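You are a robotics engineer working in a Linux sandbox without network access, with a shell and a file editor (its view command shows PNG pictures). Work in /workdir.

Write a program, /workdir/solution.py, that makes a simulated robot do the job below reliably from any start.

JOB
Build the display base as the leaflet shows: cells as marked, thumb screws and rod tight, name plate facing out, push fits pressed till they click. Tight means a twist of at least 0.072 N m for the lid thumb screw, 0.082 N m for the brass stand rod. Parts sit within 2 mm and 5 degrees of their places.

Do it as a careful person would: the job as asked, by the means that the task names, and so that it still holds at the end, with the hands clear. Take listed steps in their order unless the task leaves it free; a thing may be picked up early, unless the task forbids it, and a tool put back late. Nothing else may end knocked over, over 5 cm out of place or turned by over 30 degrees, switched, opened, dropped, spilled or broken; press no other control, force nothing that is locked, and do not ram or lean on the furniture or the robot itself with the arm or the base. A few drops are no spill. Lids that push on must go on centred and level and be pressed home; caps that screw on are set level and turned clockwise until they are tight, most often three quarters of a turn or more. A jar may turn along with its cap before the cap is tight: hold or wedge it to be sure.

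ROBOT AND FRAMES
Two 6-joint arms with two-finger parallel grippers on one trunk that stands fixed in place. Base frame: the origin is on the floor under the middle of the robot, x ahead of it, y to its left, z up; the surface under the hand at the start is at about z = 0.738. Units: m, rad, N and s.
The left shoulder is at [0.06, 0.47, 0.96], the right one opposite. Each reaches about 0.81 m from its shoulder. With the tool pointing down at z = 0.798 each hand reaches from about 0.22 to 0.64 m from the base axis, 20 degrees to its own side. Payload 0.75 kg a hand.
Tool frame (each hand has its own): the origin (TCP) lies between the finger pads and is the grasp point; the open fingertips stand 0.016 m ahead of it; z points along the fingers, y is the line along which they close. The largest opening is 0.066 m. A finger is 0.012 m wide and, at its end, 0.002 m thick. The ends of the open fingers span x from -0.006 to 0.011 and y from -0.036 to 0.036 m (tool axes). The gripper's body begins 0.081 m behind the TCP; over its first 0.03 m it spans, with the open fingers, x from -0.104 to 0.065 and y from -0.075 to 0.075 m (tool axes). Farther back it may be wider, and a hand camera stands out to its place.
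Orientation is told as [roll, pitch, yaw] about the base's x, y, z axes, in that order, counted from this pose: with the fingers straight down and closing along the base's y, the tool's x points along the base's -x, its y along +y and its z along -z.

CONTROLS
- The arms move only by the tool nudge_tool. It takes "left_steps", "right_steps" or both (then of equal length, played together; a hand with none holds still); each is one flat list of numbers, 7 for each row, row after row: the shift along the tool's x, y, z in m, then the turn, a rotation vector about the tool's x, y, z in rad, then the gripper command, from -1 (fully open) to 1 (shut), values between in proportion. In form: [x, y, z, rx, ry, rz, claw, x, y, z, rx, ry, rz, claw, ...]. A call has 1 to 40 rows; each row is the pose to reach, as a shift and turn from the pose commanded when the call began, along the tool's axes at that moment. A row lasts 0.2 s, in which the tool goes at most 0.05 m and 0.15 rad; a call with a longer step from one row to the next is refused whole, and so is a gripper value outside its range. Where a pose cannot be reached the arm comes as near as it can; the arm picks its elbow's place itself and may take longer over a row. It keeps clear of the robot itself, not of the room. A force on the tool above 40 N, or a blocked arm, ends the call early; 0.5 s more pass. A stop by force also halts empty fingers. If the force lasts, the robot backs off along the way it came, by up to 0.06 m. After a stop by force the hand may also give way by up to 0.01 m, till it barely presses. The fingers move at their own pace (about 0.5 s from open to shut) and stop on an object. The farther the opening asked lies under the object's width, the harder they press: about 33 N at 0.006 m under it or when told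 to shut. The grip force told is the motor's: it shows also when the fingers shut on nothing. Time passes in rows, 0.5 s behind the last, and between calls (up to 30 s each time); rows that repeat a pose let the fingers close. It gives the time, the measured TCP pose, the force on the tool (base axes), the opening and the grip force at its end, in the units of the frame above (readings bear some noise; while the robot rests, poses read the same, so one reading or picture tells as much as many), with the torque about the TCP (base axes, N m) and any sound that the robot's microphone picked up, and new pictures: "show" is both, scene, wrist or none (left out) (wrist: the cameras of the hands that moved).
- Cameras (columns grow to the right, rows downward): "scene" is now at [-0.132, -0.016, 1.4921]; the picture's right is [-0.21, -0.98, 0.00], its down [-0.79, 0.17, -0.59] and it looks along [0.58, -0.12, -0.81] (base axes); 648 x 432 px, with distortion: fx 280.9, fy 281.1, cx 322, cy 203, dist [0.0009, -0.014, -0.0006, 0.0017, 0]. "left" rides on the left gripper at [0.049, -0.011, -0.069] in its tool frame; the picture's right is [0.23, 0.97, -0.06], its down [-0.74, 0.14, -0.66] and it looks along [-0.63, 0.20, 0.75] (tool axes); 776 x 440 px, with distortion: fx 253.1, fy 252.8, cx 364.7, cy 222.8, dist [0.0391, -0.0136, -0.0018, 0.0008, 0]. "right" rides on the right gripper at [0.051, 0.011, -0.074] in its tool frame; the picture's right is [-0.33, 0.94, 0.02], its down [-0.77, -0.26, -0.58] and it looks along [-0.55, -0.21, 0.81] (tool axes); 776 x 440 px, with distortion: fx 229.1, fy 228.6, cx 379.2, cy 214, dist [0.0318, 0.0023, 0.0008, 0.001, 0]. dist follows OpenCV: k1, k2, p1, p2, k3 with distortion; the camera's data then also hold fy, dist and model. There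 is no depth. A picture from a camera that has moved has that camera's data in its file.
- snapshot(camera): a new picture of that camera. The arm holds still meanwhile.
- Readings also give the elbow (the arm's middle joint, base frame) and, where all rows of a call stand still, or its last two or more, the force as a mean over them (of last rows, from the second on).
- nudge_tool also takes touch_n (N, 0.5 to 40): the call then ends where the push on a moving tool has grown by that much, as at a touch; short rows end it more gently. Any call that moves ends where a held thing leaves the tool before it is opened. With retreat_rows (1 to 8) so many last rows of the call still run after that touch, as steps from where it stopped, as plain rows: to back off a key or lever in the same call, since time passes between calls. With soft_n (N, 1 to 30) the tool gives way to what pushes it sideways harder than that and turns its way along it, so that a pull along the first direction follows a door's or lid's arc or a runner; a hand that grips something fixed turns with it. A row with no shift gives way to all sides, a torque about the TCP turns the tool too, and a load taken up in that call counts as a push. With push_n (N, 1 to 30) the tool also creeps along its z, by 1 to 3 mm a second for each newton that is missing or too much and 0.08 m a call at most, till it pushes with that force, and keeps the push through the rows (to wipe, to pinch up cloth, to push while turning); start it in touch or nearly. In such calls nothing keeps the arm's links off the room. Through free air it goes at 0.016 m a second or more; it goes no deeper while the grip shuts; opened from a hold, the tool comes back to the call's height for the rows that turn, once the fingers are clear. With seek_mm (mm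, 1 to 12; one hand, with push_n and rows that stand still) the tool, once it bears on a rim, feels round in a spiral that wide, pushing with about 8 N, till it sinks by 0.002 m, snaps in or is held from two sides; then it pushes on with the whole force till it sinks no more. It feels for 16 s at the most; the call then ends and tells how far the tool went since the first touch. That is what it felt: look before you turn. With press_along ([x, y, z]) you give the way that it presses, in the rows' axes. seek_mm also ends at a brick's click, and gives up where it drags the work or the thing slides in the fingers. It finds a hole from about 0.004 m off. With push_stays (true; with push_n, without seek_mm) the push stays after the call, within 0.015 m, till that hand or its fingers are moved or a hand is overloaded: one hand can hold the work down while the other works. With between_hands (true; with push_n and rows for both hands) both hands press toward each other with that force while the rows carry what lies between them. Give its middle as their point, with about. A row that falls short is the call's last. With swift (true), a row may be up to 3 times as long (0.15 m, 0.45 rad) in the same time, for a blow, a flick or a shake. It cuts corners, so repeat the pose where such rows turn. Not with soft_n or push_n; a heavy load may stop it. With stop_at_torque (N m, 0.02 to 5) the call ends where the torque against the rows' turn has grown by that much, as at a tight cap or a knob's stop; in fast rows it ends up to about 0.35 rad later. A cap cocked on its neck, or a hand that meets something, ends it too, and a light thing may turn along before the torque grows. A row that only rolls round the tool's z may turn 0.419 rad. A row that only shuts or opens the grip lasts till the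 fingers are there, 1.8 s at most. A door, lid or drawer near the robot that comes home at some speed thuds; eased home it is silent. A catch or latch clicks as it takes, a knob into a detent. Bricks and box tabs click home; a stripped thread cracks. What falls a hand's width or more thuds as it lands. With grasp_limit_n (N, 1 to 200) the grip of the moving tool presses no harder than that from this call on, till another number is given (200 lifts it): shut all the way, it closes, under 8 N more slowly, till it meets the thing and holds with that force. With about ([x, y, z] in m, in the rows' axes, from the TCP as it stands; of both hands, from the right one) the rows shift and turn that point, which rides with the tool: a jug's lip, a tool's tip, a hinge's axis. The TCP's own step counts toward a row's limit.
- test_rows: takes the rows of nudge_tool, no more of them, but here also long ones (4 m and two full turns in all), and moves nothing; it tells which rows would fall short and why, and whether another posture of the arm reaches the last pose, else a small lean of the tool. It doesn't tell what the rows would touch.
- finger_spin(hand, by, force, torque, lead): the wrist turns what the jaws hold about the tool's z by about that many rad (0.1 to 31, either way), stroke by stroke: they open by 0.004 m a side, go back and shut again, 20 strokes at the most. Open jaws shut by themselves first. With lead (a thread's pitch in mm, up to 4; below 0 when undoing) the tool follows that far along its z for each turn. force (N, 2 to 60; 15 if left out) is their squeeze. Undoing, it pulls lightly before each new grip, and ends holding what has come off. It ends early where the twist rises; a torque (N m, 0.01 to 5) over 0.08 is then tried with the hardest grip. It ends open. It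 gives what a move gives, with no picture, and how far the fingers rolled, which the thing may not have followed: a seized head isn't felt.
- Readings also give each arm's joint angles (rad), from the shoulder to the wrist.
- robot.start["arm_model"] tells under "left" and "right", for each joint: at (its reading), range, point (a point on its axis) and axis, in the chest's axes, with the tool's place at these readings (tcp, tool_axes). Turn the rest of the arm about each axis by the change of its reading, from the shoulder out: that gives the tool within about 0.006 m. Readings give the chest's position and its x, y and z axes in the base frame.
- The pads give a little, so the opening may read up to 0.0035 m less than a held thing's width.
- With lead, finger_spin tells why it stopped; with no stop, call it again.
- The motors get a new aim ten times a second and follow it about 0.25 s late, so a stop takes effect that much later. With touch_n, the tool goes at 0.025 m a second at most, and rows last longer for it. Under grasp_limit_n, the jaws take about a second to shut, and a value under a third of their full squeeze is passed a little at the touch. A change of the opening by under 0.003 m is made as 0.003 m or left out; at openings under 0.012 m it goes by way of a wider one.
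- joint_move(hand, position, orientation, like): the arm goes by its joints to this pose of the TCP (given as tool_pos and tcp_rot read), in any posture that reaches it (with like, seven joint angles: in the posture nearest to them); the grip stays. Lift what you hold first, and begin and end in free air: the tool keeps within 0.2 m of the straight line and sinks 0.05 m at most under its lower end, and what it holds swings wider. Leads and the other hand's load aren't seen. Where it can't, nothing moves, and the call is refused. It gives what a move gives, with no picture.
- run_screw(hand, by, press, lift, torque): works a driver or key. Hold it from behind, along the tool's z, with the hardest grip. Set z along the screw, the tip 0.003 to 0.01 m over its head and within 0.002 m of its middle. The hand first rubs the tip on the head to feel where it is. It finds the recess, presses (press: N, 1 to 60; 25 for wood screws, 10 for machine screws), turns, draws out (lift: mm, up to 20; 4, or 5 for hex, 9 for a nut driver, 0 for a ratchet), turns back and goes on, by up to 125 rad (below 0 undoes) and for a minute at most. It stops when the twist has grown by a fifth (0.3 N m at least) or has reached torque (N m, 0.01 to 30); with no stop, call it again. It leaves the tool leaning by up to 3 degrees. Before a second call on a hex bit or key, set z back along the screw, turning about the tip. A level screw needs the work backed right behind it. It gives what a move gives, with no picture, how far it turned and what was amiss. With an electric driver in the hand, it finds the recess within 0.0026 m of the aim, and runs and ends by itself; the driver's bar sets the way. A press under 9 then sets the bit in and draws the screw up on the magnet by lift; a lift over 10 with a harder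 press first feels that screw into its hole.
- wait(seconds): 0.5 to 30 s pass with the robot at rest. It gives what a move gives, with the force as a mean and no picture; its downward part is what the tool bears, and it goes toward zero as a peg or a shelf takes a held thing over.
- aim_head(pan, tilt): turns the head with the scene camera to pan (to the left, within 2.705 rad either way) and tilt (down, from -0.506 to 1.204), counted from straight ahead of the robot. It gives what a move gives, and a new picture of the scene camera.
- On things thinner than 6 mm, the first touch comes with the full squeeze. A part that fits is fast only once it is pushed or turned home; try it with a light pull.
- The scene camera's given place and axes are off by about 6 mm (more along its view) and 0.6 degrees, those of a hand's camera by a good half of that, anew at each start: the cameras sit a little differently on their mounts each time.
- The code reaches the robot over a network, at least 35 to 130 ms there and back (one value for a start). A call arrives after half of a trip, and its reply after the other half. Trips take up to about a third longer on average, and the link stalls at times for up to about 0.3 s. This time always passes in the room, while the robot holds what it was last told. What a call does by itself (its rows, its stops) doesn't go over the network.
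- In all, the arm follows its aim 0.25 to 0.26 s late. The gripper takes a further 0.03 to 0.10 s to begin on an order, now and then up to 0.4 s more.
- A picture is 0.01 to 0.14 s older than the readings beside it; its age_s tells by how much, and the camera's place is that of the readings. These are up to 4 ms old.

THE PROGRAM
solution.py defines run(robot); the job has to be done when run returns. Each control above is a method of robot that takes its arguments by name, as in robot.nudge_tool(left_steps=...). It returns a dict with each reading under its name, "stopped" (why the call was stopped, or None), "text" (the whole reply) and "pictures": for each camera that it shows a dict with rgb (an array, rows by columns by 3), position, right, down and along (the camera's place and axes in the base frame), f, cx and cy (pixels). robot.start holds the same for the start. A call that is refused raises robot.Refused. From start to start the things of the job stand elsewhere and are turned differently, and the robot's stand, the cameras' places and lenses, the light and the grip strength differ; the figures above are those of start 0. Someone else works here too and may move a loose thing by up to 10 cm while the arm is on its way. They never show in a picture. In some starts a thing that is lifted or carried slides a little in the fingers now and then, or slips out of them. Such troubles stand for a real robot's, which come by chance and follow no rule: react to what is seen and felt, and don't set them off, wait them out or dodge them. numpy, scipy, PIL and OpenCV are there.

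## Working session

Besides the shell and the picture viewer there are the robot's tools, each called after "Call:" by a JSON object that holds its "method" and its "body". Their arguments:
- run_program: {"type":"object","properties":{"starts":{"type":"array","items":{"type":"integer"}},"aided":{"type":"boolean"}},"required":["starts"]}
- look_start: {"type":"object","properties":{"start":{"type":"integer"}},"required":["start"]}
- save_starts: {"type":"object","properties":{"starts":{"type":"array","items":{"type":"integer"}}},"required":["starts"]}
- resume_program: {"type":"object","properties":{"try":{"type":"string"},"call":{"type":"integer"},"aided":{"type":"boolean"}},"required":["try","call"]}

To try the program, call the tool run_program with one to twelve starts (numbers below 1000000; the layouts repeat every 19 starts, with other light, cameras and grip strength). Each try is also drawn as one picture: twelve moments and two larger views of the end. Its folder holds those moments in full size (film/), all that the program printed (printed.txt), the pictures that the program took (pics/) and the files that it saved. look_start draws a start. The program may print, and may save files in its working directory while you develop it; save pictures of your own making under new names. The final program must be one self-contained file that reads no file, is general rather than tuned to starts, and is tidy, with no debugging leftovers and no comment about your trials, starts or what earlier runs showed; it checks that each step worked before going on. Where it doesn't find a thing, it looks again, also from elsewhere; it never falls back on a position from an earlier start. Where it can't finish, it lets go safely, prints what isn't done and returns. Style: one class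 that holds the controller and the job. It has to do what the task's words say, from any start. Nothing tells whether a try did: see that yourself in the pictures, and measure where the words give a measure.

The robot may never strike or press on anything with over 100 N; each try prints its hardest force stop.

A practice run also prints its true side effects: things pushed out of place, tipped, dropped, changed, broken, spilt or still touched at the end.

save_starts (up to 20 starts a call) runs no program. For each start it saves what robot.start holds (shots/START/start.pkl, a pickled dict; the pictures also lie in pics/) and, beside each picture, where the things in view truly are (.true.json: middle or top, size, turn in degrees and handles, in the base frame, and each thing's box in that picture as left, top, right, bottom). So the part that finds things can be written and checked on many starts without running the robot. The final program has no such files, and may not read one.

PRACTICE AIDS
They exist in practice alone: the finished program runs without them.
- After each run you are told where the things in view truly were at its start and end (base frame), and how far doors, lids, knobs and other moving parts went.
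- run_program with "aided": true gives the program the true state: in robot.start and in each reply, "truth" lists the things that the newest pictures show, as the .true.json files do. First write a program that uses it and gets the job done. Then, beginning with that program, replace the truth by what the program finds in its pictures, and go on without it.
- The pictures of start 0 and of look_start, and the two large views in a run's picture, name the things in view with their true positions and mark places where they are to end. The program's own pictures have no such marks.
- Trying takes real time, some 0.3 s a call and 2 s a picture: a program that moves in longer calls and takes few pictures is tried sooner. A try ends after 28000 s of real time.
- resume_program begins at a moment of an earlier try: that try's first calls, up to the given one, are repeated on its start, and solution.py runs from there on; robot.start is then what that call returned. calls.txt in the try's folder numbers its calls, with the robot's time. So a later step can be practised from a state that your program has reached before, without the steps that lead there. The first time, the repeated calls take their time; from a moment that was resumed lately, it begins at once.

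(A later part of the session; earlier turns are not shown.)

```bash
cd /workdir && cat solution.py && cat src/m_motion.py
```

```text
import sys; sys.path.insert(0,'/workdir/dev')
from devrun import *
VAR=[(0,0,0),(8,0,0),(8,0,1.5),(8,2,0),(8,3,1.5),(8,1,1.5)]
class D(Dev):
    def press_home(s,arm,part,*a):
        s.look(arm);s.L('BEFORE',s.tr(part));super().press_home(arm,part,*a);s.look(arm);s.L('AFTER',s.tr(part))
    def feel(s,arm,lean,w,amp,push=2):
        part=arm.load;tip=part.in_hand[:3,3];rim={'screw':12.5,'rod':24.6}[part.kind]*s.scale*MM;ramp=np.linspace(0,1,17);obstacles=s.scenery()
        y=unit(s.tool(arm)[:3,1]*(1,1,0));x=np.cross(UP,y);out=[]
        leaning=lambda way,spot,share=1.:s.over(part,0,spot,share*lean*DEG*np.cross(UP,way))
        def awk(way):
            T=leaning(way,(rim-4*MM)*UP);q=s.joints(arm,T)
            return math.inf if q is None else s.strain(q,T)-s.room(T,arm.width,obstacles)/MM
        ways=[*sorted((x,-x),key=awk),*sorted((y,-y),key=awk)]
        if awk(ways[w])>awk(ways[w&2])+1.5: w&=2
        way=ways[w];across=np.cross(UP,way);A=np.array([way,across,UP])
        def rec(n): out.append(n+str((A@s.offset(arm)-rim*UP)*1e3))
        start=-2.5*MM*way*bool(lean)
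        s.settle(arm,leaning(way,start+(rim+2.5*MM)*UP),tip,.4*MM,3);rec('hov')
        s.slide(arm,leaning(way,start+(rim-1.5*MM)*UP),.002,free=False);rec('tch')
        sunk=lambda:s.height(arm)<rim-2.5*MM
        if lean:
            for a,b,st in ((-2.5,1,0),(1,.5,1)):
                h=s.height(arm)
                if sunk(): a=b=0
                s.rub(arm,[leaning(way,h*UP+(a+k*(b-a))*MM*way+amp*MM*math.sin(4*math.pi*k)*across,1-k*st) for k in ramp],push);rec('str' if st else 'drg')
        for r in (2,3):
            if not sunk(): s.wiggle(arm,r*MM,push);rec('sp%d'%r)
        if s.height(arm)<rim-1.5*MM: s.lower(arm,s.height(arm),np.zeros(3));rec('low')
        P=part.in_hand;s.check_hold(arm,s.observe(arm));rec('see');piv=turn_vector(part.in_hand@inv(P))[1]/DEG
        s.L('TRIAL',part.kind,lean,w,amp,'OK' if s.height(arm)<rim-4*MM else 'NO',*out,'piv %.1f'%piv,'pitch %.0f'%(math.asin(s.tool(arm)[2,0])/DEG),s.tr(part).split(' box')[0])
    def insert(s,arm):
        part=arm.load
        if part.kind not in THREADS: return super().insert(arm)
        fit=FITS[part.kind];s.face_seat(arm);s.travel(arm,s.over(part,fit.rim+.03));s.check_hold(arm,s.observe(arm));s.settle(arm,s.over(part,fit.rim+6*MM),part.in_hand[:3,3],2*MM,2)
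        for k in range(16):
            s.check_hold(arm,s.observe(arm));s.feel(arm,*VAR[(k+START)%6])
            if k>=11 and s.height(arm)<fit.rim-5*MM: break
            s.lift(arm,max(fit.rim-s.height(arm),0)+7*MM)
        part.step=part.plan.step;s.release(arm);part.fast=True
    def take_stock(s): super().take_stock();del s.steps[6+START%2]
def run(robot): go(D(Proxy(robot)),skip=('cell','board','flasher','cap','mount'),patience=2,limit=3000)
# ---------------------------------------------------------------- the controller

DROOP = np.array([0, 2.6, 2.3, 12, 5, 0]) / 1000
FRICTION = np.array([2.7, 3.4, 7, 2.5, 2.6, 3.6]) / 1000
LOAD_FRICTION = np.array([0, 1.45, 0, 2.7, 3.6, 0]) / 1000
OPENING = 0.066
STIFFNESS = np.array([130.0, 265, 227, 78, 44, 10])
PATIENCE = 8
TRUNK_EDGE = (0.18, 0.86)
PARK = {"left": (0.24, 0.55, 1.03), "right": (0.24, -0.62, 1.03)}
# What is learnt of an arm: its base (shift, turn), joint zeros, sag, camera mount (shift, turn) and the kit's scale.
ERROR_SIZES = np.r_[[12 * MM] * 3, 0.1 * DEG, 0.1 * DEG, 0.8 * DEG, np.array([1.5, 0.7, 0.7, 3, 2, 3]) * DEG,
                    0, 0.0005, 0.0015, 0.005, 0.005, 0, [5 * MM] * 3, [0.5 * DEG] * 3, 0.015]


class Setback(Exception):
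    """A step did not work out."""


class Builder:
    """The controller and the job. All poses are in the frame of the kit unless they are named as read."""

    def __init__(self, robot):
        self.robot = robot
        self.arms = {hand: Record(hand=hand, claw=-1.0, load=None, errors=np.zeros(len(ERROR_SIZES)),
                                  sizes=ERROR_SIZES.copy(), sightings=[], doubt=np.diag(ERROR_SIZES),
                                  fix=np.eye(4), trim=np.zeros((3, 6)), parked=False, astray=False) for hand in HANDS}
        self.steps, self.parts, self.furniture, self.in_work = copy.deepcopy(STEPS), [], [], None
        self.random = np.random.default_rng(0)
        self.take(robot.start)

    # ------------------------------------------------------------ readings

    def take(self, reply):
        for arm in self.arms.values():
            arm.read = read_pose(reply, arm.hand)
            arm.q = joints_for(arm.hand, arm.read)
            arm.width = reply[arm.hand + "_width"]
            arm.wrench = np.r_[reply[arm.hand + "_wrist_force"], reply[arm.hand + "_moment"]]
        return self.listen(reply)

    def listen(self, reply):
        """Notes which push fit has clicked home or come off again: that of the part in work, or else the one next to it."""
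        work, heard = self.in_work, " ".join(re.findall(r"^heard.*", reply.get("text", ""), re.MULTILINE))
        for sound in re.findall("snap|click|pop", heard):
            parts = [part for part in self.parts
                     if part.kind in PRESSES and (part.step or part is work) and part.fast == (sound == "pop")]
            gaps = [-1 if part is work else gap_between([(work.model, work.pose)], [(part.model, part.pose)], 1) for part in parts]
            if parts:
                parts[np.argmin(gaps)].fast = sound != "pop"
        return reply

    def base(self, errors):
        """The robot's base frame, as seen from the kit."""
        return stepped(np.eye(4), errors[:6]) @ inv(self.kit)

    def tool(self, arm, q=None, errors=None):
        """Where the tool truly is when the joints read q."""
        q, errors = arm.q if q is None else q, arm.errors if errors is None else errors
        return arm.fix @ self.base(errors) @ forward(arm.hand, q + errors[6:12] + errors[12:18] * weight_torques(q))

    def joints(self, arm, T):
        """The readings at which the tool truly is at T, or None where it can't get."""
        T = inv(arm.fix @ self.base(arm.errors)) @ T
        q = joints_for(arm.hand, T) - arm.errors[6:12]
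        q = q - arm.errors[12:18] * weight_torques(q)
        q[5] = wrap(q[5])
        if T[0, 3] < 0.42 and (apply(forward(arm.hand, q), HAND_BODY.frame[::7])[:, ::2] < TRUNK_EDGE).all(1).any():
            return None
        return q if (q > JOINT_LOW).all() and (q < JOINT_HIGH).all() else None

    def mount(self, arm, errors=None):
        """The hand camera's pose in the tool's frame."""
        return stepped(arm.mount, (arm.errors if errors is None else errors)[18:24])

    # ------------------------------------------------------------ moving

    def jump(self, arm, T):
        """Moves in free air to a pose as read; afterwards the commanded pose is known."""
        orientation = Rotation.from_matrix(T[:3, :3] @ POINTING_DOWN).as_euler("xyz")
        self.take(self.robot.joint_move(hand=arm.hand, position=T[:3, 3].tolist(), orientation=orientation.tolist()))
        arm.aim, arm.astray = joints_for(arm.hand, T), False

    def send(self, arm, aims, swift=False):
        """Commands joint angles one after the other, in as many rows and calls as it takes."""
        rows = [arm.aim]
        for aim in aims:
            step = step_between(forward(arm.hand, rows[-1]), forward(arm.hand, aim))
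            count = int(max(norm(step[:3]) / 0.045, norm(step[3:]) / (0.42 if swift else 0.14))) + 1
            rows += list(np.linspace(rows[-1], aim, count + 1)[1:])
        for first in range(1, len(rows), 40):
            back = inv(forward(arm.hand, arm.aim))
            steps = [np.r_[step_between(np.eye(4), back @ forward(arm.hand, row)), arm.claw] for row in rows[first:first + 40]]
            reply = self.take(self.robot.nudge_tool(**{arm.hand + "_steps": np.ravel(steps).tolist()}, swift=swift))
            arm.aim = rows[first:first + 40][-1]
            if reply["stopped"]:
                self.halted(arm, reply["stopped"])

    def halted(self, arm, reason):
        """After a move that was cut short the commanded pose is known only roughly."""
        arm.aim, arm.astray = self.resting_aim(arm.q), True
        raise Setback(f"the {arm.hand} arm was stopped: {reason}")

    def resting_aim(self, q, way=0):
        """The command that holds the joints at q, on the verge of moving in the given directions."""
        torques = weight_torques(q)
        return q - DROOP * torques + way * (FRICTION + LOAD_FRICTION * abs(torques))

    def follow(self, arm, path, free=True, swift=False):
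        """Leads the joints along a path, the commands running ahead by the friction last felt in free air."""
        start, aims, joints = arm.q, [], np.arange(6)
        arm.trim *= np.exp(-abs(path[-1] - start) / 0.05)
        for before, q in zip([start, *path], path):
            moving = (abs(path[-1] - start) > 0.0003) | (abs(q - before) > 0.0003)
            way = np.sign(q - before).astype(int) * moving
            aims.append(self.resting_aim(q, way) + arm.trim[way, joints])
        self.send(arm, aims + aims[-1:], swift)
        if free:
            miss = step_between(arm.read, forward(arm.hand, path[-1]))
            if norm(miss[:3]) > 0.012 or norm(miss[3:]) > 0.1:
                self.halted(arm, "it fell short")
            arm.trim[way, joints] += 0.7 * abs(way) * np.clip(path[-1] - arm.q, -0.008, 0.008)
            arm.trim[0] = arm.trim[way, joints]

    def bear(self, arm, path, forces, point=TIP, swift=False):
        """Leads the joints along a path while a point of the tool bears on the work with the given forces (N)."""
        if any(q is None for q in path):
            raise Setback(f"the {arm.hand} arm can't reach that far")
        aims, ways = [], np.sign(np.diff(path, axis=0, prepend=path[:1])) * (np.ptp(path, axis=0) > 0.001)
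        for way, q, force in zip(ways, path, np.array(forces) @ self.base(arm.errors)[:3, :3]):
            T, jacobian = arm_frames(arm.hand, q + arm.errors[6:12])
            torques = np.r_[force, np.cross(T[:3, :3] @ point, force)] @ jacobian
            aims.append(self.resting_aim(q, way) + arm.trim[0] + torques / STIFFNESS)
        self.send(arm, aims + aims[-1:], swift)

    def press(self, arm, forces):
        """Leans straight down on what the hand touches, with one force after the other (N)."""
        self.bear(arm, [arm.q] * len(forces), -np.outer(forces, UP))

    def eased(self, arm, corners, speed=0.04):
        """Rows along a line of joint angles, starting and ending gently; speed is in m a row."""
        corners = np.array(corners)
        lengths = [max(norm(step[:3]), 0.3 * norm(step[3:]), 1e-6)
                   for step in (arm_frames(arm.hand, (a + b) / 2)[1] @ (b - a) for a, b in zip(corners, corners[1:]))]
        marks = np.r_[0, np.cumsum(lengths)]
        left, rows = 0.0, []
        while left < marks[-1]:
            rows.append([np.interp(marks[-1] - left, marks, joint) for joint in corners.T])
            left += min(speed, 0.0015 + 0.7 * left, 0.004 + 0.5 * (marks[-1] - left))
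        return list(np.array(rows[::-1]))

    def line(self, arm, A, B):
        """Joint angles along the straight way from one pose of the tool to another, or None."""
        step = step_between(A, B)
        count = int(max(norm(step[:3]) / 0.01, norm(step[3:]) / 0.1)) + 1
        path = [self.joints(arm, stepped(A, step * k / count)) for k in range(1, count + 1)]
        if any(q is None for q in path) or abs(np.diff(path, axis=0)).max(initial=0) > 1:
            return None
        return path

    def slide(self, arm, T, speed=0.02, **options):
        """Moves the tool straight to a pose nearby."""
        path = self.line(arm, self.tool(arm), T)
        if path is None or abs(path[0] - arm.q).max() > 1:
            raise Setback(f"the {arm.hand} arm can't reach that far")
        self.follow(arm, self.eased(arm, [arm.q, *path], speed), **options)

    def settle(self, arm, T, point, tolerance, tries):
        """Brings a point of the tool over its place at T; small misses are left to the wrist, which sticks least."""
        lever = pose(p=point)
        for _ in range(tries):
            now = self.tool(arm) @ lever
            miss = step_between(now, T @ lever)
            if norm(miss[:3]) > 2.5 * MM or norm(miss[3:]) > 1.2 * DEG:
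                self.slide(arm, T)
            elif norm(miss[:2]) > tolerance:
                slopes = np.array([step_between(now, self.tool(arm, arm.q + 0.001 * joint) @ lever) for joint in np.eye(6)[3:]])
                weights = np.array([1, 1, 0.1, 0.02, 0.02, 0.04])
                change = 0.001 * np.linalg.lstsq((slopes * weights).T, miss * weights, rcond=None)[0]
                self.follow(arm, [arm.q + np.r_[0, 0, 0, change]])
            else:
                return

    # ------------------------------------------------------------ keeping clear

    def scenery(self, *without):
        """All that stands on the table, as (model, pose) pairs."""
        held = [arm.load for arm in self.arms.values()]
        return [(thing.model, thing.pose) for thing in (self.mat, self.box, *self.parts)
                if not any(thing is other for other in (*without, *held))]

    def clearance(self, arm, T, limit):
        """How near the hand and its load come to anything, with the tool at T."""
        movers = hand_at(T, arm.width)
        if arm.load:
            movers.append((arm.load.model, T @ arm.load.in_hand))
        return gap_between(movers, self.scenery() + self.furniture, limit)

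    def raised(self, arm, T, height):
        """Joint angles along a way from T up to a height, drawn in toward the shoulder where the arm is too short."""
        rise = max(height - T[2, 3], 0)
        inward = unit((apply(self.base(arm.errors), SHOULDER[arm.hand]) - T[:3, 3]) * (1, 1, 0))
        for pull in (0, 0.2, 0.5, -0.4):
            path = self.line(arm, T, shifted(T, rise * (UP + pull * inward))) if rise else []
            if path is not None:
                return path
        return None

    def travel(self, arm, T):
        """Takes the tool to a pose in free air, over whatever stands between."""
        if arm.astray and self.clearance(arm, self.tool(arm), 0.02) > 0.015:
            self.jump(arm, forward(arm.hand, self.resting_aim(arm.q)))
        if norm(self.tool(arm)[:3, 3] - T[:3, 3]) > 0.1:
            arm.fix = np.eye(4)
        goal, here = self.joints(arm, T), self.tool(arm)
        if goal is None:
            raise Setback(f"the {arm.hand} arm can't reach that far")
        enough = min(self.clearance(arm, end, 0.025) for end in (here, T)) - 2 * MM
        routes = []
        for height in (0, 0.09, 0.13, 0.17, 0.22, 0.27, 0.33):
            up, down = self.raised(arm, here, height), self.raised(arm, T, height)
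            if up is None or down is None:
                continue
            up, down = [arm.q, *up], [*down[::-1], goal]
            across = np.linspace(up[-1], down[0], int(abs((up[-1] - down[0]) * (3, 3, 3, 1.5, 1.5, 0.7)).max() / 0.1) + 3)
            gap = min(self.clearance(arm, self.tool(arm, q), 0.025) for q in [*up[::2], *across, *down[::2]])
            routes.append((gap, [*up, *across[1:-1], *down]))
            if gap >= enough:
                break
        gap, route = max(routes, key=lambda route: route[0], default=(-1, None))
        if gap < min(enough, 6 * MM):
            raise Setback(f"the {arm.hand} arm finds no free way")
        arm.parked = False
        self.follow(arm, self.eased(arm, route))

    def park(self, arm):
        if not arm.parked:
            self.travel(arm, inv(self.kit) @ pose(POINTING_DOWN, PARK[arm.hand]))
            arm.parked = True

    def call_up(self, arm):
        """Gives the table to one arm."""
        for other in self.arms.values():
            if other is not arm:
                self.park(other)
        return arm
```

```bash
cd /workdir && cat src/p_handle.py src/r_screw.py src/s_job.py
```

```text
    # ------------------------------------------------------------ picking up and putting down

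    def open_to(self, arm, width):
        """Sets the opening that the fingers take with the next move."""
        arm.claw = float(np.clip(1 - 2 * width / OPENING, -1, 1))

    def grip(self, arm, width):
        self.open_to(arm, width)
        self.send(arm, [arm.aim] * 2)

    def lift(self, arm, height):
        """Draws the hand up, as straight as the arm allows."""
        T = self.tool(arm)
        path = self.raised(arm, T, T[2, 3] + height) or [arm.q - (0, 2 * height, 0, 0, 0, 0)]
        self.follow(arm, self.eased(arm, [arm.q, *path], 0.02), free=False)

    def recognise(self, view, part):
        """Updates a loose part's pose from a picture taken close to it, also if it has rolled or been moved a little way."""
        things, middle, doubt, finds = self.scenery(part), apply(part.pose, part.model.middle), spread((4, 4, 0.7), (2, 2, 8)), []
        expect(view, things)
        tips = np.outer((-20 * DEG, 20 * DEG), unit(np.cross(UP, part.pose[:3, 2]))) if part.kind == "screw" else ()
        close = fit([view], [(part.model, part.pose)], things, middle, 0.3 * doubt, 3, False, swell_of(part.model))
        for handicap, (T, share) in ((0.03, (close.move @ part.pose, close.share)), (0, self.refit([view], part, doubt, None, tips))):
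            handicap += 0.06 * (norm(apply(T, part.model.frame) - apply(part.pose, part.model.frame)).mean() > 3 * MM)
            score = max(merit([view], part.kind, part.model, things, T, share), 2 * share - 1)
            finds.append(Record(score=score - handicap, pose=T, read=part.read))
        if max(find.score for find in finds) < 0.8:
            finds += [Record(score=find.score - 0.12, pose=find.pose, read=part.kind != "plate")
                      for find in find_parts([view], part.kind, part.model, things, 1)]
        best = max(finds, key=lambda find: find.score)
        if best.score < 0.6:
            raise Setback(f"the {part.kind} is not where it was")
        part.pose, part.read = best.pose, best.read

    def pick(self, part, plan):
        """Takes a part up as planned; gives False where a close look shows that it needs another plan."""
        arm, grasp = self.call_up(plan.arm), plan.grasp
        part.pose = plan.start
        self.open_to(arm, grasp.width + 0.025)
        self.travel(arm, shifted(self.grasp_pose(grasp, part.pose, plan.depth), 0.045 * UP))
        view = self.observe(arm)
        self.recognise(view, part)
        T = self.grasp_pose(grasp, part.pose, plan.depth)
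        rooms = [self.room(shifted(T, rise * MM * UP), plan.opening, self.scenery(part), grasp.width) for rise in range(3)]
        T = shifted(T, np.argmax(np.minimum(rooms, MM) - 0.3 * MM * np.arange(3)) * MM * UP)
        if (max(rooms) < -MM or not self.line(arm, self.tool(arm), T)
                or norm(step_between(plan.start, part.pose)[3:]) > 14 * DEG or not part.read):
            return False
        self.open_to(arm, plan.opening)
        self.settle(arm, shifted(T, 0.018 * UP), TIP, MM, 3)
        self.settle(arm, T, TIP, 0.8 * MM, 2)
        part.pose, share = self.refit([self.look(arm), view], part, spread((2, 2, 0.7), (2, 2, 4)))
        if share < 0.45:
            raise Setback(f"the {part.kind} is not where it was")
        if plan.depth < 0:
            self.slide(arm, shifted(T, -3.5 * MM * UP), 0.002, free=False)
        self.grip(arm, 0)
        if abs(arm.width - grasp.width + MM) > 2.5 * MM or arm.width < 0.5 * MM:
            raise Setback(f"the fingers missed the {part.kind}")
        held = inv(self.tool(arm)) @ part.pose
        squared = turn_onto(held[:3, :3] @ grasp.R[:, 1], np.array([0, 1.0, 0])) @ held[:3, :3]
        part.in_hand = pose(squared, apply(held, grasp.point) * (1, 0, 1)) @ pose(p=-grasp.point)
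        arm.load, part.plan, part.origin = part, plan, part.pose
        self.lift(arm, 0.045)
        self.check_hold(arm, self.look(arm), 1.5)
        return True

    def check_hold(self, arm, view, play=0.6):
        """Sees how the load sits in the fingers; it slides up or down and turns between the pads more easily than else."""
        part = arm.load
        if arm.width < max(part.plan.grasp.width - 6 * MM, 0.5 * MM):
            raise Setback(f"the {part.kind} has slipped")
        part.pose = view.tool @ part.in_hand
        doubt = np.c_[spread((play, 0.4, play / 2), (1.5, 5, 1.5), view.tool), np.r_[2 * MM * UP, 0, 0, 0]]
        swings = np.outer(np.array([-16, -8, 8, 16]) * DEG, view.tool[:3, 1])
        T, share = self.refit([view], part, doubt, part.plan.grasp.point, swings)
        if share < 0.7:
            wide = self.refit([view], part, spread((4, 0.4, 4), (2, 15, 2), view.tool), part.plan.grasp.point)
            T, share = wide if wide[1] > share + 0.08 else (T, share)
        if share < 0.4:
            raise Setback(f"the {part.kind} has shifted in the fingers")
        before, after = (project(view, apply(P, part.model.frame)) for P in (part.pose, T))
        if norm(after - before)[at_pixels(view.valid, before)].mean() > 0.4:
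            part.pose, part.in_hand = T, inv(view.tool) @ T

    def release(self, arm):
        part = arm.load
        self.grip(arm, part.plan.release)
        part.pose, arm.load = self.tool(arm) @ part.in_hand, None
        self.lift(arm, 0.035)

    def put_down(self, arm, P):
        """Sets the load down in the pose P."""
        part = arm.load
        self.travel(arm, shifted(P, 0.04 * UP) @ inv(part.in_hand))
        self.check_hold(arm, self.observe(arm))
        self.settle(arm, shifted(P, 0.025 * UP) @ inv(part.in_hand), TIP, MM, 2)
        self.slide(arm, shifted(P, -1.5 * MM * UP) @ inv(part.in_hand), 0.005, free=False)
        self.press(arm, [1, 0])
        self.release(arm)

    def put_back(self, arm):
        """Sets the load down where it came from, or else on any face and free spot that suit the hold."""
        part, options = arm.load, []
        obstacles = self.scenery() + self.furniture
        places = [(0.0 if norm(part.origin[:2, 3] - self.box.pose[:2, 3]) > 0.11 else 5.0, part.origin)]
        for spot, (rank, face) in itertools.product(self.free_spots(part), enumerate(FACES[part.kind][part.kind in THREADS:])):
            places += [(1.0 + rank, shifted(rest, spot)) for rest in rest_poses(part.kind, part.model, face, 8)]
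        for (cost, P), k in itertools.product(places, range(SYMMETRY[part.kind])):
            P = P @ pose(rz(2 * math.pi * k / SYMMETRY[part.kind]))
            T = P @ inv(part.in_hand)
            q = self.joints(arm, shifted(T, 0.04 * UP)) if T[2, 2] < 0 else None
            if q is not None:
                overlap = max(-self.room(T, part.plan.release, obstacles), 0)
                options.append((cost + self.strain(q, T) + overlap / MM, len(options), shifted(P, overlap * UP)))
        if not options:
            raise Setback(f"there is nowhere to put the {part.kind} down")
        self.put_down(arm, min(options)[2])

    # ------------------------------------------------------------ screwing

    def swing(self, part):
        """The arm that turns an upright part farthest in one hold, and the tool's poses about its axis, clockwise."""
        heights, width = THREADS[part.kind].heights, THREADS[part.kind].width
        obstacles, best = self.scenery(part) + self.furniture, (3, None, None)
        axis = pose(p=self.goal(part.step)[:3, 3])
        for tilt, height, arm in itertools.product((0, -12, -22, 22, -30, 30, -36, -42, 42, -50), heights, self.arms.values()):
            hold = pose(ry(tilt * DEG) @ POINTING_DOWN, height * part.model.unit * UP) @ pose(p=4.5 * MM * UP - TIP)
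            if best[0] > 60 or gap_between([(HAND_BODY, hold)], [(part.model, pose(p=7 * MM * UP))], 0.01) < 8 * MM:
                continue
            poses = [pose(rz(-yaw * DEG)) @ hold for yaw in range(0, 360, 5)]
            joints = [self.joints(arm, axis @ T) for T in poses]
            free = [q is not None and q[2] > 0.55 and q[4] > 0.4 and abs(q[5]) < 2.95
                    and self.line(arm, axis @ T, shifted(axis @ T, 0.03 * UP))
                    and self.room(shifted(axis @ T, 2 * MM * UP), (width + 14) * MM, obstacles) > 1.5 * MM
                    for q, T in zip(joints, poses)]
            arc = []
            for k in range(-len(poses), len(poses)):
                smooth = free[k] and arc and abs(joints[k] - joints[k - 1]).max() < 0.25
                arc = [*arc, poses[k]] if smooth else [poses[k]] if free[k] else []
                if len(arc) * (1 - abs(tilt) / 150) > best[0]:
                    best = (len(arc) * (1 - abs(tilt) / 150), arm, arc)
        if not best[1]:
            raise Setback(f"no hand can turn the {part.kind}")
        return best[1:]

    def tighten(self, part):
        """Turns a threaded part, stroke by stroke, till it is down and the hardest grip slips on it."""
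        thread, heights, twists = THREADS[part.kind], [], []
        arm, arc = self.swing(part)
        upright = arc[0][2, 2] < -0.999
        speed, stroke = 0.09 if upright else 0.04, (len(arc) - 1) * 5 / 360

        def height():
            return (part.pose - self.goal(part.step))[2, 3]

        def holds():
            return pose(p=self.goal(part.step)[:3, 3] + np.clip(height() - 2 * MM, 0, 4 * MM) * UP) @ arc

        def tight():
            few, many = max(math.ceil(1.7 / stroke), 3), math.ceil(3.5 / stroke)
            slipped = len(twists) >= few and np.mean(twists[-few:]) > 0.1
            stalled = len(twists) > many and np.mean(twists[-many:]) > 0.065 and heights[-many] - heights[-1] < 0.8 * MM
            return (slipped or stalled) and heights[-1] < 4.5 * MM

        self.open_to(self.call_up(arm), (thread.width + 22) * MM)
        self.travel(arm, holds()[0] @ pose(p=-0.025 * UP))
        self.observe(arm)
        while not tight():
            if len(heights) * stroke > thread.turns:
                raise Setback(f"the {part.kind} does not get tight")
            self.open_to(arm, (thread.width + 14) * MM)
            self.settle(arm, holds()[0], TIP, 1.2 * MM, 2)
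            part.pose = shifted(self.goal(part.step), height() * UP)
            part.pose, _ = self.refit([self.observe(arm)], part, spread((0.3, 0.3, 2), (0.7, 0.7, 0)), np.zeros(3))
            heights.append(height())
            if norm(apply(self.tool(arm), TIP) - apply(holds()[0], TIP)) > 2 * MM:
                self.slide(arm, holds()[0])
            path = [q for q in (self.joints(arm, T) for T in holds()) if q is not None]
            self.grip(arm, 0)
            if abs(arm.width - thread.width * part.model.unit + MM) > 2.5 * MM or len(path) < 5:
                raise Setback(f"the fingers missed the {part.kind}")
            twists.append(self.twist(arm, [path[0]] + self.eased(arm, path, speed)[:-4], 2.5 if twists and height() < 5 * MM else 5, upright))
            self.open_to(arm, (thread.width + 14) * MM)
            back = path[-4::-1] + np.outer(np.linspace(1, 0, len(path) - 3), (arm.q - path[-4]) * (upright, upright, upright, 0, 0, 0))
            self.follow(arm, [arm.q] * 3 + ([] if tight() else self.eased(arm, [arm.q, *back], speed)), swift=upright)
        self.slide(arm, self.tool(arm) @ pose(p=-0.025 * UP), free=False)

    def twist(self, arm, path, push, swift):
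        """Turns what the fingers hold along a path, pushing it down; gives the torque at the end, as reckoned in two ways."""
        self.bear(arm, path, [-push * UP] * len(path), swift=swift)
        torque = (arm.wrench[3:] @ arm.read[:3, 2] + STIFFNESS[5] * (arm.q - arm.aim)[5]) / 2 / arm.read[2, 2]
        self.press(arm, [1, 0])
        return torque
    # ------------------------------------------------------------ the job

    def loose(self, kind):
        return [part for part in self.parts if part.kind == kind and not part.step]

    def nearest_arm(self, point):
        return min(self.arms.values(), key=lambda arm: norm(apply(self.kit, point) - SHOULDER[arm.hand]) + 0.04 * arm.parked)

    def seek(self, kind, point=None):
        """Looks for a missing part: round the point where it was last, then all over the table."""
        rounds = [[np.array([side * x, y, 0]) * MM for x, y in SURVEY_SPOTS] for side in (1, -1)]
        if point is not None:
            rounds = [[point * (1, 1, 0)] * 3, *sorted(rounds, key=lambda points: norm(np.mean(points, 0) - point))]
        for points in rounds:
            if sum(part.kind == kind for part in self.parts) < COUNTS[kind]:
                self.search(self.look_round(self.nearest_arm(np.mean(points, 0)), points, 0.22))

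    def fetch(self, step):
        """Takes up a part for a step in a grasp that suits its place; on the way it may be put down and taken anew."""
        for _ in range(8):
            if not self.loose(step.kind):
                self.seek(step.kind)
            for self.in_work in self.loose(step.kind):
                if not self.in_work.read:
                    self.read_plate(self.in_work)
            plans = [(plan.cost, number, plan, part) for number, part in enumerate(self.loose(step.kind))
                     if (plan := self.route(part, self.goal(step)))]
            if not plans:
                raise Setback(f"no {step.kind} is found that a hand can take")
            _, _, plan, self.in_work = min(plans)
            plan.step, plan.twin = step, inv(self.goal(step)) @ plan.end
            if step.kind == "lid" and plan.final:
                self.preview(plan)
            if self.pick(self.in_work, plan):
                if plan.final:
                    return plan.arm
                self.put_down(plan.arm, plan.end)
                self.in_work.relays += 1
                self.in_work.read = step.kind != "plate"
        raise Setback(f"no grasp takes the {step.kind} to its place")

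    def preview(self, plan):
        """Looks at the box in the posture of a plan's end, before the load hides it."""
        self.call_up(plan.arm).claw = -1.0
        self.travel(plan.arm, shifted(self.grasp_pose(plan.grasp, plan.end, plan.depth), 0.045 * UP))
        if not self.observe(plan.arm).shows_box:
            raise Setback("the box is not where it was")

    def place(self, step):
        arm = self.fetch(step)
        part = arm.load
        self.insert(arm)
        if not part.fast:
            self.grip(arm, 0.05)
            if not self.seated([self.observe(arm)], part):
                raise Setback(f"the {part.kind} does not sit in its place")

    def fasten(self, part):
        self.in_work = part
        if part.kind in PRESSES:
            self.poke(part)
        elif part.kind in THREADS:
            self.tighten(part)
        part.fast = True

    def undone(self):
        """What is left to do, in order, as (step, part in its seat or None); both screws go in before one is tightened."""
        seats = [(step, next((part for part in self.parts if part.step is step), None)) for step in self.steps]
        kinds = [step.kind for step in self.steps]
        return sorted((seat for seat in seats if not (seat[1] and seat[1].fast)),
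                      key=lambda seat: (kinds.index(seat[0].kind), bool(seat[1]) and seat[0].kind == "screw"))

    def free_hands(self):
        """Lets go of whatever is held, where it is safe, and draws the hands up."""
        for arm in self.arms.values():
            part = arm.load
            if part and part.fast:
                part.step = part.plan.step
            if part and not part.step and arm.width > MM:
                self.lift(arm, 0.035)
                self.put_back(arm)
            elif not arm.parked:
                self.press(arm, [0])
                self.grip(arm, arm.width + 6 * MM)
                if part:
                    part.pose, arm.load = self.tool(arm) @ part.in_hand, None
                self.lift(arm, 0.04)

    def recover(self, stubborn):
        """Frees the hands and looks anew at the part in work; one that stubbornly won't click will be taken out again."""
        self.free_hands()
        part = self.in_work
        if not part or part.fast:
            return
        point = apply(part.pose, part.model.middle)
        if part.step and not (stubborn and part.kind in PRESSES):
            if self.seated(self.look_round(self.nearest_arm(point), [point] * 2, 0.19), part):
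                return
        self.forget(part)
        self.seek(part.kind, point)

    def build(self):
        """Works through the leaflet; after a setback the step is taken up again from what the cameras then show."""
        setbacks, upset = {}, False
        while self.undone():
            key = id(self.undone()[0][0])
            try:
                if upset:
                    self.recover(stubborn=setbacks.get(key, 0) % 3 == 0)
                upset = False
                for step, part in self.undone()[:1]:
                    self.fasten(part) if part else self.place(step)
            except (Setback, self.robot.Refused) as setback:
                self.say(setback)
                setbacks[key], upset = setbacks.get(key, 0) + 1, True
                if setbacks[key] > PATIENCE:
                    return
            for step, part in itertools.product(self.steps, self.parts):
                if part.step is step and part.fast:
                    part.pose = self.goal(step)

    def take_stock(self):
        views = self.survey()
        self.search(views)
        self.read_marks(views)

    def withdraw(self):
        if any(arm.load for arm in self.arms.values()) or self.undone():
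            self.free_hands()
        for arm in self.arms.values():
            self.park(arm)

    def run(self):
        for stages in ((self.take_stock, self.build), (self.withdraw,)):
            try:
                for stage in stages:
                    stage()
            except (Setback, self.robot.Refused) as setback:
                self.say(setback)
        left = [step.kind + (" (not fast)" if part else "") for step, part in self.undone()]
        print("Not done: " + ", ".join(left) if left else "The display base is built.")

    def say(self, setback):
        print(f"Setback: {setback}")


def run(robot):
    cv2.setNumThreads(1)
    Builder(robot).run()
```

```bash
cd /workdir && cat src/c_models.py src/o_plan.py
```

```text
# ---------------------------------------------------------------- the kit, in mm before its scale
# The kit's frame: origin under the box's middle, x to the right, y away from the robot, z up.

BAYS = (-28, 0, 28)
TABLE_LEVEL = -9
RACK_HOLES = ((150, -106.3), (150, -58.1))
ROD_STAND = (-345.1, 48.8)


def finger_shapes(side):
    """One finger in the tool's axes, with the inner edge of its tip at y = 0."""
    cuts = [(15.2, -0.9, 8.5, 0, 2), (-40.8, -22.3, 21.2, 5.6, 22), (-54, -27, 30, 7, 27), (-86, -21, 25, 10, 27)]
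    shapes = []
    for front, back in zip(cuts, cuts[1:]):
        shape = block("finger", (0, 1), (0, 1), (0, 1), sharp=not shapes)
        shape.corners = np.array([(cut[1 + i], side * cut[3 + j], cut[0])
                                  for i in (0, 1) for j in (0, 1) for cut in (back, front)], float)
        shapes.append(shape)
    return shapes


FINGERS = {side: solid(finger_shapes(side), 1) for side in (-1, 1)}
HAND_BODY = solid([block("finger", (-24, 24), (-75, 75), (-100, -73)), block("finger", (38, 70), (-40, 40), (-100, -64)),
                   block("finger", (-104, 45), (-30, 30), (-140, -92)), block("finger", (-35, 35), (-35, 35), (-230, -100))], 1)
TIP = np.array([3.8, 0, 16.2]) * MM


def fingers_at(T, width):
    return [(model, T @ pose(p=(0, side * width / 2, 0))) for side, model in FINGERS.items()]


def hand_at(T, width):
    """All of a hand that can touch; the pads stand a millimetre beyond the fingers that are seen."""
    return fingers_at(T @ pose(p=MM * UP), width) + [(HAND_BODY, T)]


def slotted(stuff, x, y, length, width, zs):
    """A block with a slot for the name plate."""
    return [block("black", span(x, 63), span(y, 3.8), paint(zs[1])),
            *(block(stuff, span(x, length), (y + k * 1.9, y + k * width / 2), zs) for k in (-1, 1)),
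            *(block(stuff, (x + k * 31.5, x + k * length / 2), span(y, 3.8), zs) for k in (-1, 1))]


def box_shapes():
    shapes = [block("pine", (-95, 95), (-60, 60), (0, 8), sharp=False),
              block("brass", (-7, 7), (-7, 7), (8, 29)), drum("black", 0, 0, 3, paint(29)),
              block("holder", (-71, -13), (-42, 42), (8, 12))]
    for k in (-1, 1):
        shapes += [block("pine", (-95, 95), (55 * k, 60 * k), (0, 34)),
                   block("pine", (90 * k, 95 * k), (-55, 55), (0, 34)),
                   block("pine", (74 * k, 90 * k), (-8, 8), (8, 29)), drum("black", 82 * k, 0, 2.45, paint(29)),
                   block("pine", (80 * k, 90 * k), (45, 55), (8, 29)),
                   block("pine", (80 * k, 90 * k), (-55, -45), (8, 29)),
                   drum("white", 41 - 19 * k, 32 * k, 3, (8, 14)),
                   drum("grey", 41 + 19 * k, 32 * k, 4.5, (8, 14)),
                   drum("grey", 41 + 19 * k, 32 * k, 2, (14, 20), sharp=False)]
    for y in BAYS:
        shapes += [block("unknown", (-16.2, -13.2), span(y, 12), (12, 20.7)),
                   block("unknown", (-70.8, -67.8), span(y, 12), (12, 20.7)),
                   block("holder", (-45, -39), span(y - 8.7, 2.4), (12, 17), sharp=False),
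                   block("holder", (-45, -39), span(y + 8.7, 2.4), (12, 17), sharp=False)]
    return shapes


def mat_shapes():
    shapes = [block("mat", (-400, 400), (-170, 130), (TABLE_LEVEL, 0)),
              block("table", (-600, 600), (-220, 400), (-60, TABLE_LEVEL), sharp=False),
              block("beech", (138, 162), (-120.3, -44.1), (0, 14)),
              *slotted("beech", 245, -120, 72, 12, (0, 8.3)),
              block("beech", span(ROD_STAND[0], 30), span(ROD_STAND[1], 30), (0, 26.7))]
    shapes += [drum("black", x, y, 2.65, paint(14)) for x, y in RACK_HOLES]
    shapes += [block("beech", (-210, -181.3), span(y + k * 7.2, 3.8), (0, 2.4)) for y in (-23.3, -69.2, -115) for k in (-1, 1)]
    shapes += [block("beech", (-320.4, -280.6), span(y, 6), (0, 8)) for y in (-102, -48.3)]
    return shapes


PART_SHAPES = {
    "cell": [drum("blue", 0, 0, 6.93, (-24.5, 9.8)), drum("copper", 0, 0, 6.93, (9.8, 23.6)),
             drum("steel", 0, 0, 2.5, (23.8, 25), sharp=False)],
    "board": [block("green", (-26, 26), (-38, 38), (0, 2)),
              drum("unknown", -19, -32, 2.3, paint(2)), drum("unknown", 19, 32, 2.1, paint(2)),
              block("steel", (-3.9, 13.9), (-24.9, -7.1), (2, 12)), drum("steel", 5, -16, 2.6, (12, 32)),
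              block("black", (-15, 9), (12, 24), (2, 3.3)), block("brass", (-10, 4), (17, 19), (3.3, 8.9)),
              block("black", (14, 22), (-2, 8), (2, 3.4)), drum("black", -17, -10, 2.9, (2, 8.6))],
    "flasher": [block("red", (-13, 13), (-7, 7), (0, 9.9)), block("black", (-6, 6), (-3, 3), (9.9, 10.6))],
    "lid": [block("walnut", (-89.6, 89.6), (-54.6, 54.6), (0, 5)),
            drum("brass", 0, 0, 12.9, (5, 17.9)), drum("black", 0, 0, 3.1, paint(17.9)),
            drum("black", -52, 32, 3.6, (5, 13)), drum("black", 52, 32, 3.6, (5, 13)),
            drum("unknown", -82, 0, 2.5, paint(5)), drum("unknown", 82, 0, 2.5, paint(5)),
            drum("unknown", 46, -16, 4, paint(5)),
            *slotted("walnut", -37, -40, 70, 10, (5, 13))],
    "screw": [drum("brass", 0, 0, 2.4, (0, 12)), drum("brass", 0, 0, 5, (12, 16)), drum("brass", 0, 0, 8, (16, 23.5)),
              drum("brass", 0, 0, 7, (23.5, 24))],
    "lamp": [drum("chrome", 0, 0, 9, (0, 17), sharp=False), drum("steel", 0, 0, 9, paint(17)),
             drum("white", 0, 0, 6.6, (17, 18), sharp=False), drum("white", 0, 0, 4.5, (18, 20), sharp=False)],
    "cap": [drum("black", 0, 0, 10, (0, 14)), drum("grey", 0, 0, 7.1, (14, 15.2))],
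    "plate": [block("brass", (-31, 31), (-1.5, 1.5), (0, 24))],
    "rod": [drum("brass", 0, 0, 2.5, (0, 24.6)), drum("brass", 0, 0, 5.9, (24.6, 124.5)),
            drum("brass", 0, 0, 3.6, (124.5, 133.6))],
    "mount": [drum("grey", 0, 0, 10.3, (0, 16)), drum("grey", 0, 0, 16, (16, 19)), drum("brass", 0, 0, 2.9, (19, 26.5))],
}
COUNTS = {**dict.fromkeys(PART_SHAPES, 1), "cell": 3, "screw": 2, "lamp": 2}
# By which colours a loose part is first noticed, and at which heights they show.
MAIN_COLOURS = {"lid": (["walnut"], (5, 12)), "board": (["green"], (3, 11)), "mount": (["grey"], (12, 19)),
                "rod": (["brass"], (6, 50, 80)), "cell": (["blue", "copper"], (7, 14)), "flasher": (["red"], (6, 13)),
                "cap": (["black", "grey"], (5, 13)), "lamp": (["white"], (10, 17, 22)), "screw": (["brass"], (8, 15)),
                "plate": (["brass"], (3, 10, 18))}
# In how many turns about its z axis a part looks and fits the same.
ROUND = 24
SYMMETRY = {**dict.fromkeys(PART_SHAPES, ROUND), "board": 1, "flasher": 2, "lid": 1, "plate": 1}
# Where a part is gripped: the point, the closing directions about z (degrees), its width, how far the tips pass it.
GRIPS = {
    "cell": [((0, 0, z), (0,), 14, (4.5, 3)) for z in (-11, 11, 0)],
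    "board": [((5, -16, 7), (0, 90, 180, 270), 17.8, (3.5, 2, 0.5))],
    "flasher": [((0, 0, 5), (0,), 14, (3.5, 2, 0.5)), ((0, 0, 5), (90,), 26, (3.5, 2, 0.5))],
    "lid": [((0, 0, 11.5), range(0, 360, 15), 25.8, (5, 3, 1.5))],
    "screw": [((0, 0, 20), (0,), 15.8, (5, 3.5))],
    "lamp": [((0, 0, 10), (0,), 18, (6, 3.5))],
    "cap": [((0, 0, 8), (0,), 20, (5, 3))],
    "plate": [*(((x, 0, 18), (0, 180), 3, (6.5, 4)) for x in (0, -14, 14)), ((0, 0, 16), (90, 270), 62, (-2.5, -3.5, -4.5))],
    "rod": [((0, 0, z), (0,), 11.8, (9, 3.5)) for z in (50, 65, 85, 110)],
    "mount": [((0, 0, 17.5), (0,), 32, (6, 3.5))],
}
# Further grips, only good for getting a part out of a cramped place.
SPARE_GRIPS = {
    "cell": [((0, 0, z), (0,), 14, (3, 1.5)) for z in (-5, 5, -17, 17, -22, 21)],
    "board": [((5, -16, 22), range(0, 360, 30), 5.2, (6, 2))],
    "flasher": [((x, 0, 6), (0,), 14, (3, 1, -0.5)) for x in (0, -6, 6, -11, 11)],
    "screw": [((0, 0, z), (0,), width, (3, 1.5)) for z, width in ((17, 15.8), (23, 15.8), (4, 4.6))],
    "lamp": [((0, 0, 13), (0,), 18, (3, 1))],
    "cap": [((0, 0, 11), (0,), 20, (3, 1))],
    "plate": [((x, 0, 18), (0, 180), 3, (4, 0)) for x in (-26, 26)],
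    "rod": [((0, 0, z), (0,), 11.8, (4, 2)) for z in (45, 70)],
    "mount": [((0, 0, 23), (0,), 5.8, (3, 1.5)), ((0, 0, 7), (0,), 20.6, (4, 2))],
}
# Where the fingertips press a part home, in the same form.
PRESSES = {
    "cell": [((-6.9, 0, 0), (0,), 4, (0,))],
    "board": [((5, -16, 32), range(0, 360, 30), 0, (0,))],
    "flasher": [((0, 0, 10.6), range(0, 180, 30), 0, (0,))],
    "lamp": [((0, 0, 17), (0,), 13.5, (0,))],
    "cap": [((0, 0, 15.2), (0,), 4, (0,))],
    "mount": [((0, 0, 19), (0,), 12, (0,))],
}
# Between which pitches of the hand (degrees) its camera hardly sees where a part's tip is, and how much that weighs.
BLIND_PITCHES = {"screw": (0, 65, 1.5), "rod": (5, 180, 0.8)}
# At which heights a threaded part can be turned, its width there and the most turns that it may take.
THREADS = {"screw": Record(heights=(21.5,), width=15.8, turns=9), "rod": Record(heights=(108, 85, 62), width=11.8, turns=14)}
# How a part goes in: how far above its place it first touches, below which height it has found its way,
# how far it leans to feel for that (degrees) and how hard it is pressed while it is still held (N).
FITS = {kind: Record(rim=rim * MM, inside=inside * MM, lean=lean * DEG, force=force) for kind, rim, inside, lean, force in (
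    ("cell", 8.7, 6.5, 0, 8), ("board", 6, 3.5, 0, 31), ("flasher", 5.5, 2, 0, 31), ("lid", 16.5, 2, 0, 8),
    ("screw", 12.3, 9, 9, 0), ("lamp", 7.9, 6.3, 0, 20), ("cap", 10, 7, 0, 14), ("plate", 7.7, 2.5, 0, 23),
    ("rod", 24, 14, 0, 0), ("mount", 8.8, 6.3, 0, 14))}
# The leaflet's steps: the part, what it goes on and its place there.
STEPS = [Record(kind=kind, support=support, place=place) for kind, support, place in (
    *(("cell", "box", pose(ry(math.pi / 2), (-42, y, 19))) for y in BAYS),
    ("board", "box", pose(p=(41, 0, 14))),
    ("flasher", "board", pose(p=(-3, 18, 3.3))),
    ("lid", "box", pose(p=(0, 0, 29))),
    *(("screw", "lid", pose(p=(x, 0, -7.5))) for x in (82, -82)),
    *(("lamp", "lid", pose(p=(x, 32, 5))) for x in (-52, 52)),
    ("cap", "board", pose(p=(5, -16, 22))),
    ("plate", "lid", pose(p=(-37, -40, 5))),
    ("rod", "lid", pose(p=(0, 0, -6.7))),
    ("mount", "rod", pose(p=(0, 0, 124.5))))]
# The turns that lay a part on the faces on which it can rest, the usual one first;
# threaded parts are put down on the second.
UPRIGHT, ON_SIDE, ON_HEAD = np.eye(3), ry(math.pi / 2), ry(math.pi)
FACES = {"cell": [ON_SIDE], "board": [UPRIGHT], "lid": [UPRIGHT], "rod": [UPRIGHT, ON_SIDE],
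         "flasher": [UPRIGHT, rx(math.pi / 2), ON_HEAD], "plate": [UPRIGHT, rx(-math.pi / 2), rx(math.pi / 2)],
         "screw": [ON_SIDE, ry(70 * DEG), ON_HEAD], "lamp": [UPRIGHT, ON_SIDE], "cap": [UPRIGHT, ON_SIDE, ON_HEAD],
         "mount": [UPRIGHT, ry(70 * DEG), ry(150 * DEG)]}


def rest_poses(kind, model, face, turns):
    """The poses of a part that rests on one face on the level 0, with its middle over the origin."""
    upright = abs(face[2, 2]) > 0.99
    T = pose(face, -face @ model.middle)
    T = shifted(T, -apply(T, model.frame)[:, 2].min() * UP)
    return [pose(rz(2 * math.pi * k / turns)) @ T for k in range(max(turns // SYMMETRY[kind], 1) if upright else turns)]


    # ------------------------------------------------------------ choosing grasps

    def grasps(self, grips):
        """All ways to take a part by some of GRIPS, each with the tool's turn in the part's frame."""
        return [Record(R=rz(angle * DEG) @ ry(pitch * DEG) @ POINTING_DOWN, point=np.array(point) * self.scale * MM,
                       width=width * self.scale * MM, depths=np.array(depths) * MM, pitch=pitch, cost=0.1 * rank + 2 * (max(depths) < 0))
                for rank, (point, angles, width, depths) in enumerate(grips)
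                for angle in angles for pitch in np.arange(-135, 136, 7.5)]

    def grasp_pose(self, grasp, P, depth):
        """The pose of the tool that grips a part lying at P."""
        return P @ pose(grasp.R, grasp.point) @ pose(p=depth * UP - TIP)

    def strain(self, q, T):
        """How awkward a posture is."""
        tilt = math.acos(np.clip(-T[2, 2], -1, 1))
        return (tilt ** 2 + 0.3 * tilt + 3 * max(0.75 - q[2], 0) + 3 * max(0.5 - q[4], 0)
                + 2 * max(abs(q[5]) - 2.7, 0) + 0.02 * abs(q[5]))

    def station(self, part, P, final=False):
        """How each arm can hold a part at P, as {(hand, grasp): [(cost, part pose)]}, leaving obstacles for later."""
        fold, ways = SYMMETRY[part.kind], {}
        poses = [P @ pose(rz(2 * math.pi * k / fold)) for k in range(fold)]
        grasps = self.grasps(GRIPS[part.kind] + ([] if final else SPARE_GRIPS.get(part.kind, [])))
        low, high, blind = BLIND_PITCHES.get(part.kind, (0, 0, 0))
        for (number, grasp), S in itertools.product(enumerate(grasps), poses):
            _, slant, rise = S[2, :3] @ grasp.R
            if rise < 0.05 and abs(slant) < 0.55:
                T = self.grasp_pose(grasp, S, grasp.depths[0])
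                for arm in self.arms.values():
                    q = self.joints(arm, T)
                    if q is not None and q[2] > 0.5 and abs(q[5]) < 2.95:
                        cost = (self.strain(q, T) + 4 * slant ** 2) * (1 if final else 0.6)
                        ways.setdefault((arm.hand, number), []).append((cost + final * blind * (low < grasp.pitch < high), S))
        tippy = [(other.model, other.pose) for other in self.loose("plate") + self.loose("rod")
                 if other is not part and abs(other.pose[2, 2]) > 0.7]
        return Record(grasps=grasps, margin=(2.5 if final else 4) * MM, obstacles=self.scenery(part) + self.furniture, tippy=tippy,
                      ways={key: sorted(way, key=lambda option: option[0]) for key, way in ways.items()}, checked={})

    def clear_way(self, station, key, grasp, depth):
        """The cheapest way of a station for one arm and grasp in which the hand has room: (cost, part pose, opening) or None."""
        if (key, depth) not in station.checked:
            arm, best = self.arms[key[0]], None
            for (cost, S), (margin, extra) in itertools.product(station.ways[key], ((station.margin, 0), (1.75 * MM, 0.6))):
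                T, opening = self.grasp_pose(grasp, S, depth), grasp.width + 2 * margin
                room = 0 if best and cost + extra >= best[0] else self.room(T, opening, station.obstacles, grasp.width)
                if room > 0.3 * MM:
                    berth = min(gap_between(hand_at(shifted(T, rise * UP), opening), station.tippy, 7 * MM) for rise in (0, 0.012))
                    cost += extra + 0.35 * max(2 - room / MM, 0) + 0.05 * (7 - berth / MM) ** 2
                    if (not best or cost < best[0]) and self.line(arm, T, shifted(T, 0.055 * UP)):
                        best = (cost, S, opening)
            station.checked[key, depth] = best
        return station.checked[key, depth]

    def room(self, T, width, obstacles, shut=None):
        """The gap left round the hand at T, as it shuts to a width and on its way up; its body needs more than its fingers."""
        gap = 3 * MM
        for rise, opening in ((0, width), (0.012, width), (0.035, width), *([(0, shut)] if shut else [])):
            *fingers, body = hand_at(shifted(T, rise * UP), opening)
            gap = min(gap_between([body], obstacles, gap + 4 * MM) - 4 * MM, gap_between(fingers, obstacles, gap))
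            if gap < 0:
                break
        return gap

    def link(self, part, start, end):
        """The best single grasp that takes a part from one station to another, or None."""
        grasps, own, best = start.grasps, [(part.model, np.eye(4))], None
        keys = sorted((start.ways[key][0][0] + end.ways[key][0][0] + grasps[key[1]].cost, key)
                      for key in start.ways if key in end.ways)
        for least, key in keys:
            grasp = grasps[key[1]]
            for rank, depth in enumerate(grasp.depths):
                if best and least + 0.15 * rank + 0.05 >= best.cost:
                    break
                *fingers, body = hand_at(self.grasp_pose(grasp, np.eye(4), depth), grasp.width + 8 * MM)
                if gap_between(fingers, own, MM) < 0.6 * MM or gap_between([body], own, 5 * MM) < 4 * MM:
                    continue
                pick = self.clear_way(start, key, grasp, depth)
                place = pick and self.clear_way(end, key, grasp, depth)
                if place and (not best or pick[0] + place[0] + grasp.cost + 0.15 * rank < best.cost):
                    best = Record(cost=pick[0] + place[0] + grasp.cost + 0.15 * rank, arm=self.arms[key[0]], grasp=grasp,
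                                  depth=depth, start=pick[1], end=place[1], opening=pick[2], release=place[2])
        return best

    def free_spots(self, part):
        """Places on the mat with room to put a part down, those within easy reach of both arms first."""
        shoulders = np.array([apply(inv(self.kit), SHOULDER[hand])[:2] for hand in HANDS])
        size = norm(part.model.high - part.model.low) / 2
        x, y = np.meshgrid(np.arange(-0.36, 0.37, 0.015), np.arange(-0.135, 0.1, 0.015))
        spots = np.c_[x.ravel(), y.ravel(), np.full(x.size, MM)]
        room = np.minimum(0.4 * self.scale - abs(spots[:, 0]), 0.15 * self.scale - abs(spots[:, 1] + 0.02)) + 0.01
        spots = apply(self.mat.pose, spots)
        for model, T in self.scenery(part):
            points = apply(T, model.frame)
            points = points[points[:, 2] > MM, :2][::2]
            room = np.minimum(room, norm(spots[:, None, :2] - points).min(1, initial=1))
        cost = norm(spots[:, None, :2] - shoulders).max(1) + 4 * np.maximum(size + 0.03 - room, 0)
        chosen = []
        for spot in spots[np.argsort(cost)][room[np.argsort(cost)] > size + 0.005]:
            if len(chosen) < 5 and all(norm(spot - other) > 0.06 for other in chosen):
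                chosen.append(spot * (1, 1, 0))
        return chosen

    def route(self, part, goal):
        """The next carry toward a goal: straight there, or else to a spot from which one or two more carries will do."""
        start, end = self.station(part, part.pose), self.station(part, goal, final=True)
        routes, stops = [[self.link(part, start, end)]], []

        def cost(links):
            return sum(link.cost for link in links) + (0.7 + part.relays) * (len(links) - 1) if all(links) else math.inf

        for face, spot in itertools.product(FACES[part.kind][part.kind in THREADS:], self.free_spots(part)):
            if min(map(cost, routes)) < (math.inf if stops else 1.7):
                break
            for rest in rest_poses(part.kind, part.model, face, 8):
                stop = self.station(part, shifted(rest, spot))
                stop.there = self.link(part, start, stop)
                stops.append(stop)
                routes.append([stop.there, stop.there and self.link(part, stop, end)])
        for first, second in itertools.product(sorted(stops, key=lambda stop: cost([stop.there])), stops):
            if first.there and not any(map(all, routes)) and (last := self.link(part, second, end)):
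                routes.append([first.there, self.link(part, first, second), last])
        best = min(routes, key=cost)
        if all(best):
            best[0].cost, best[0].final = cost(best), len(best) == 1
            return best[0]
        return None
```

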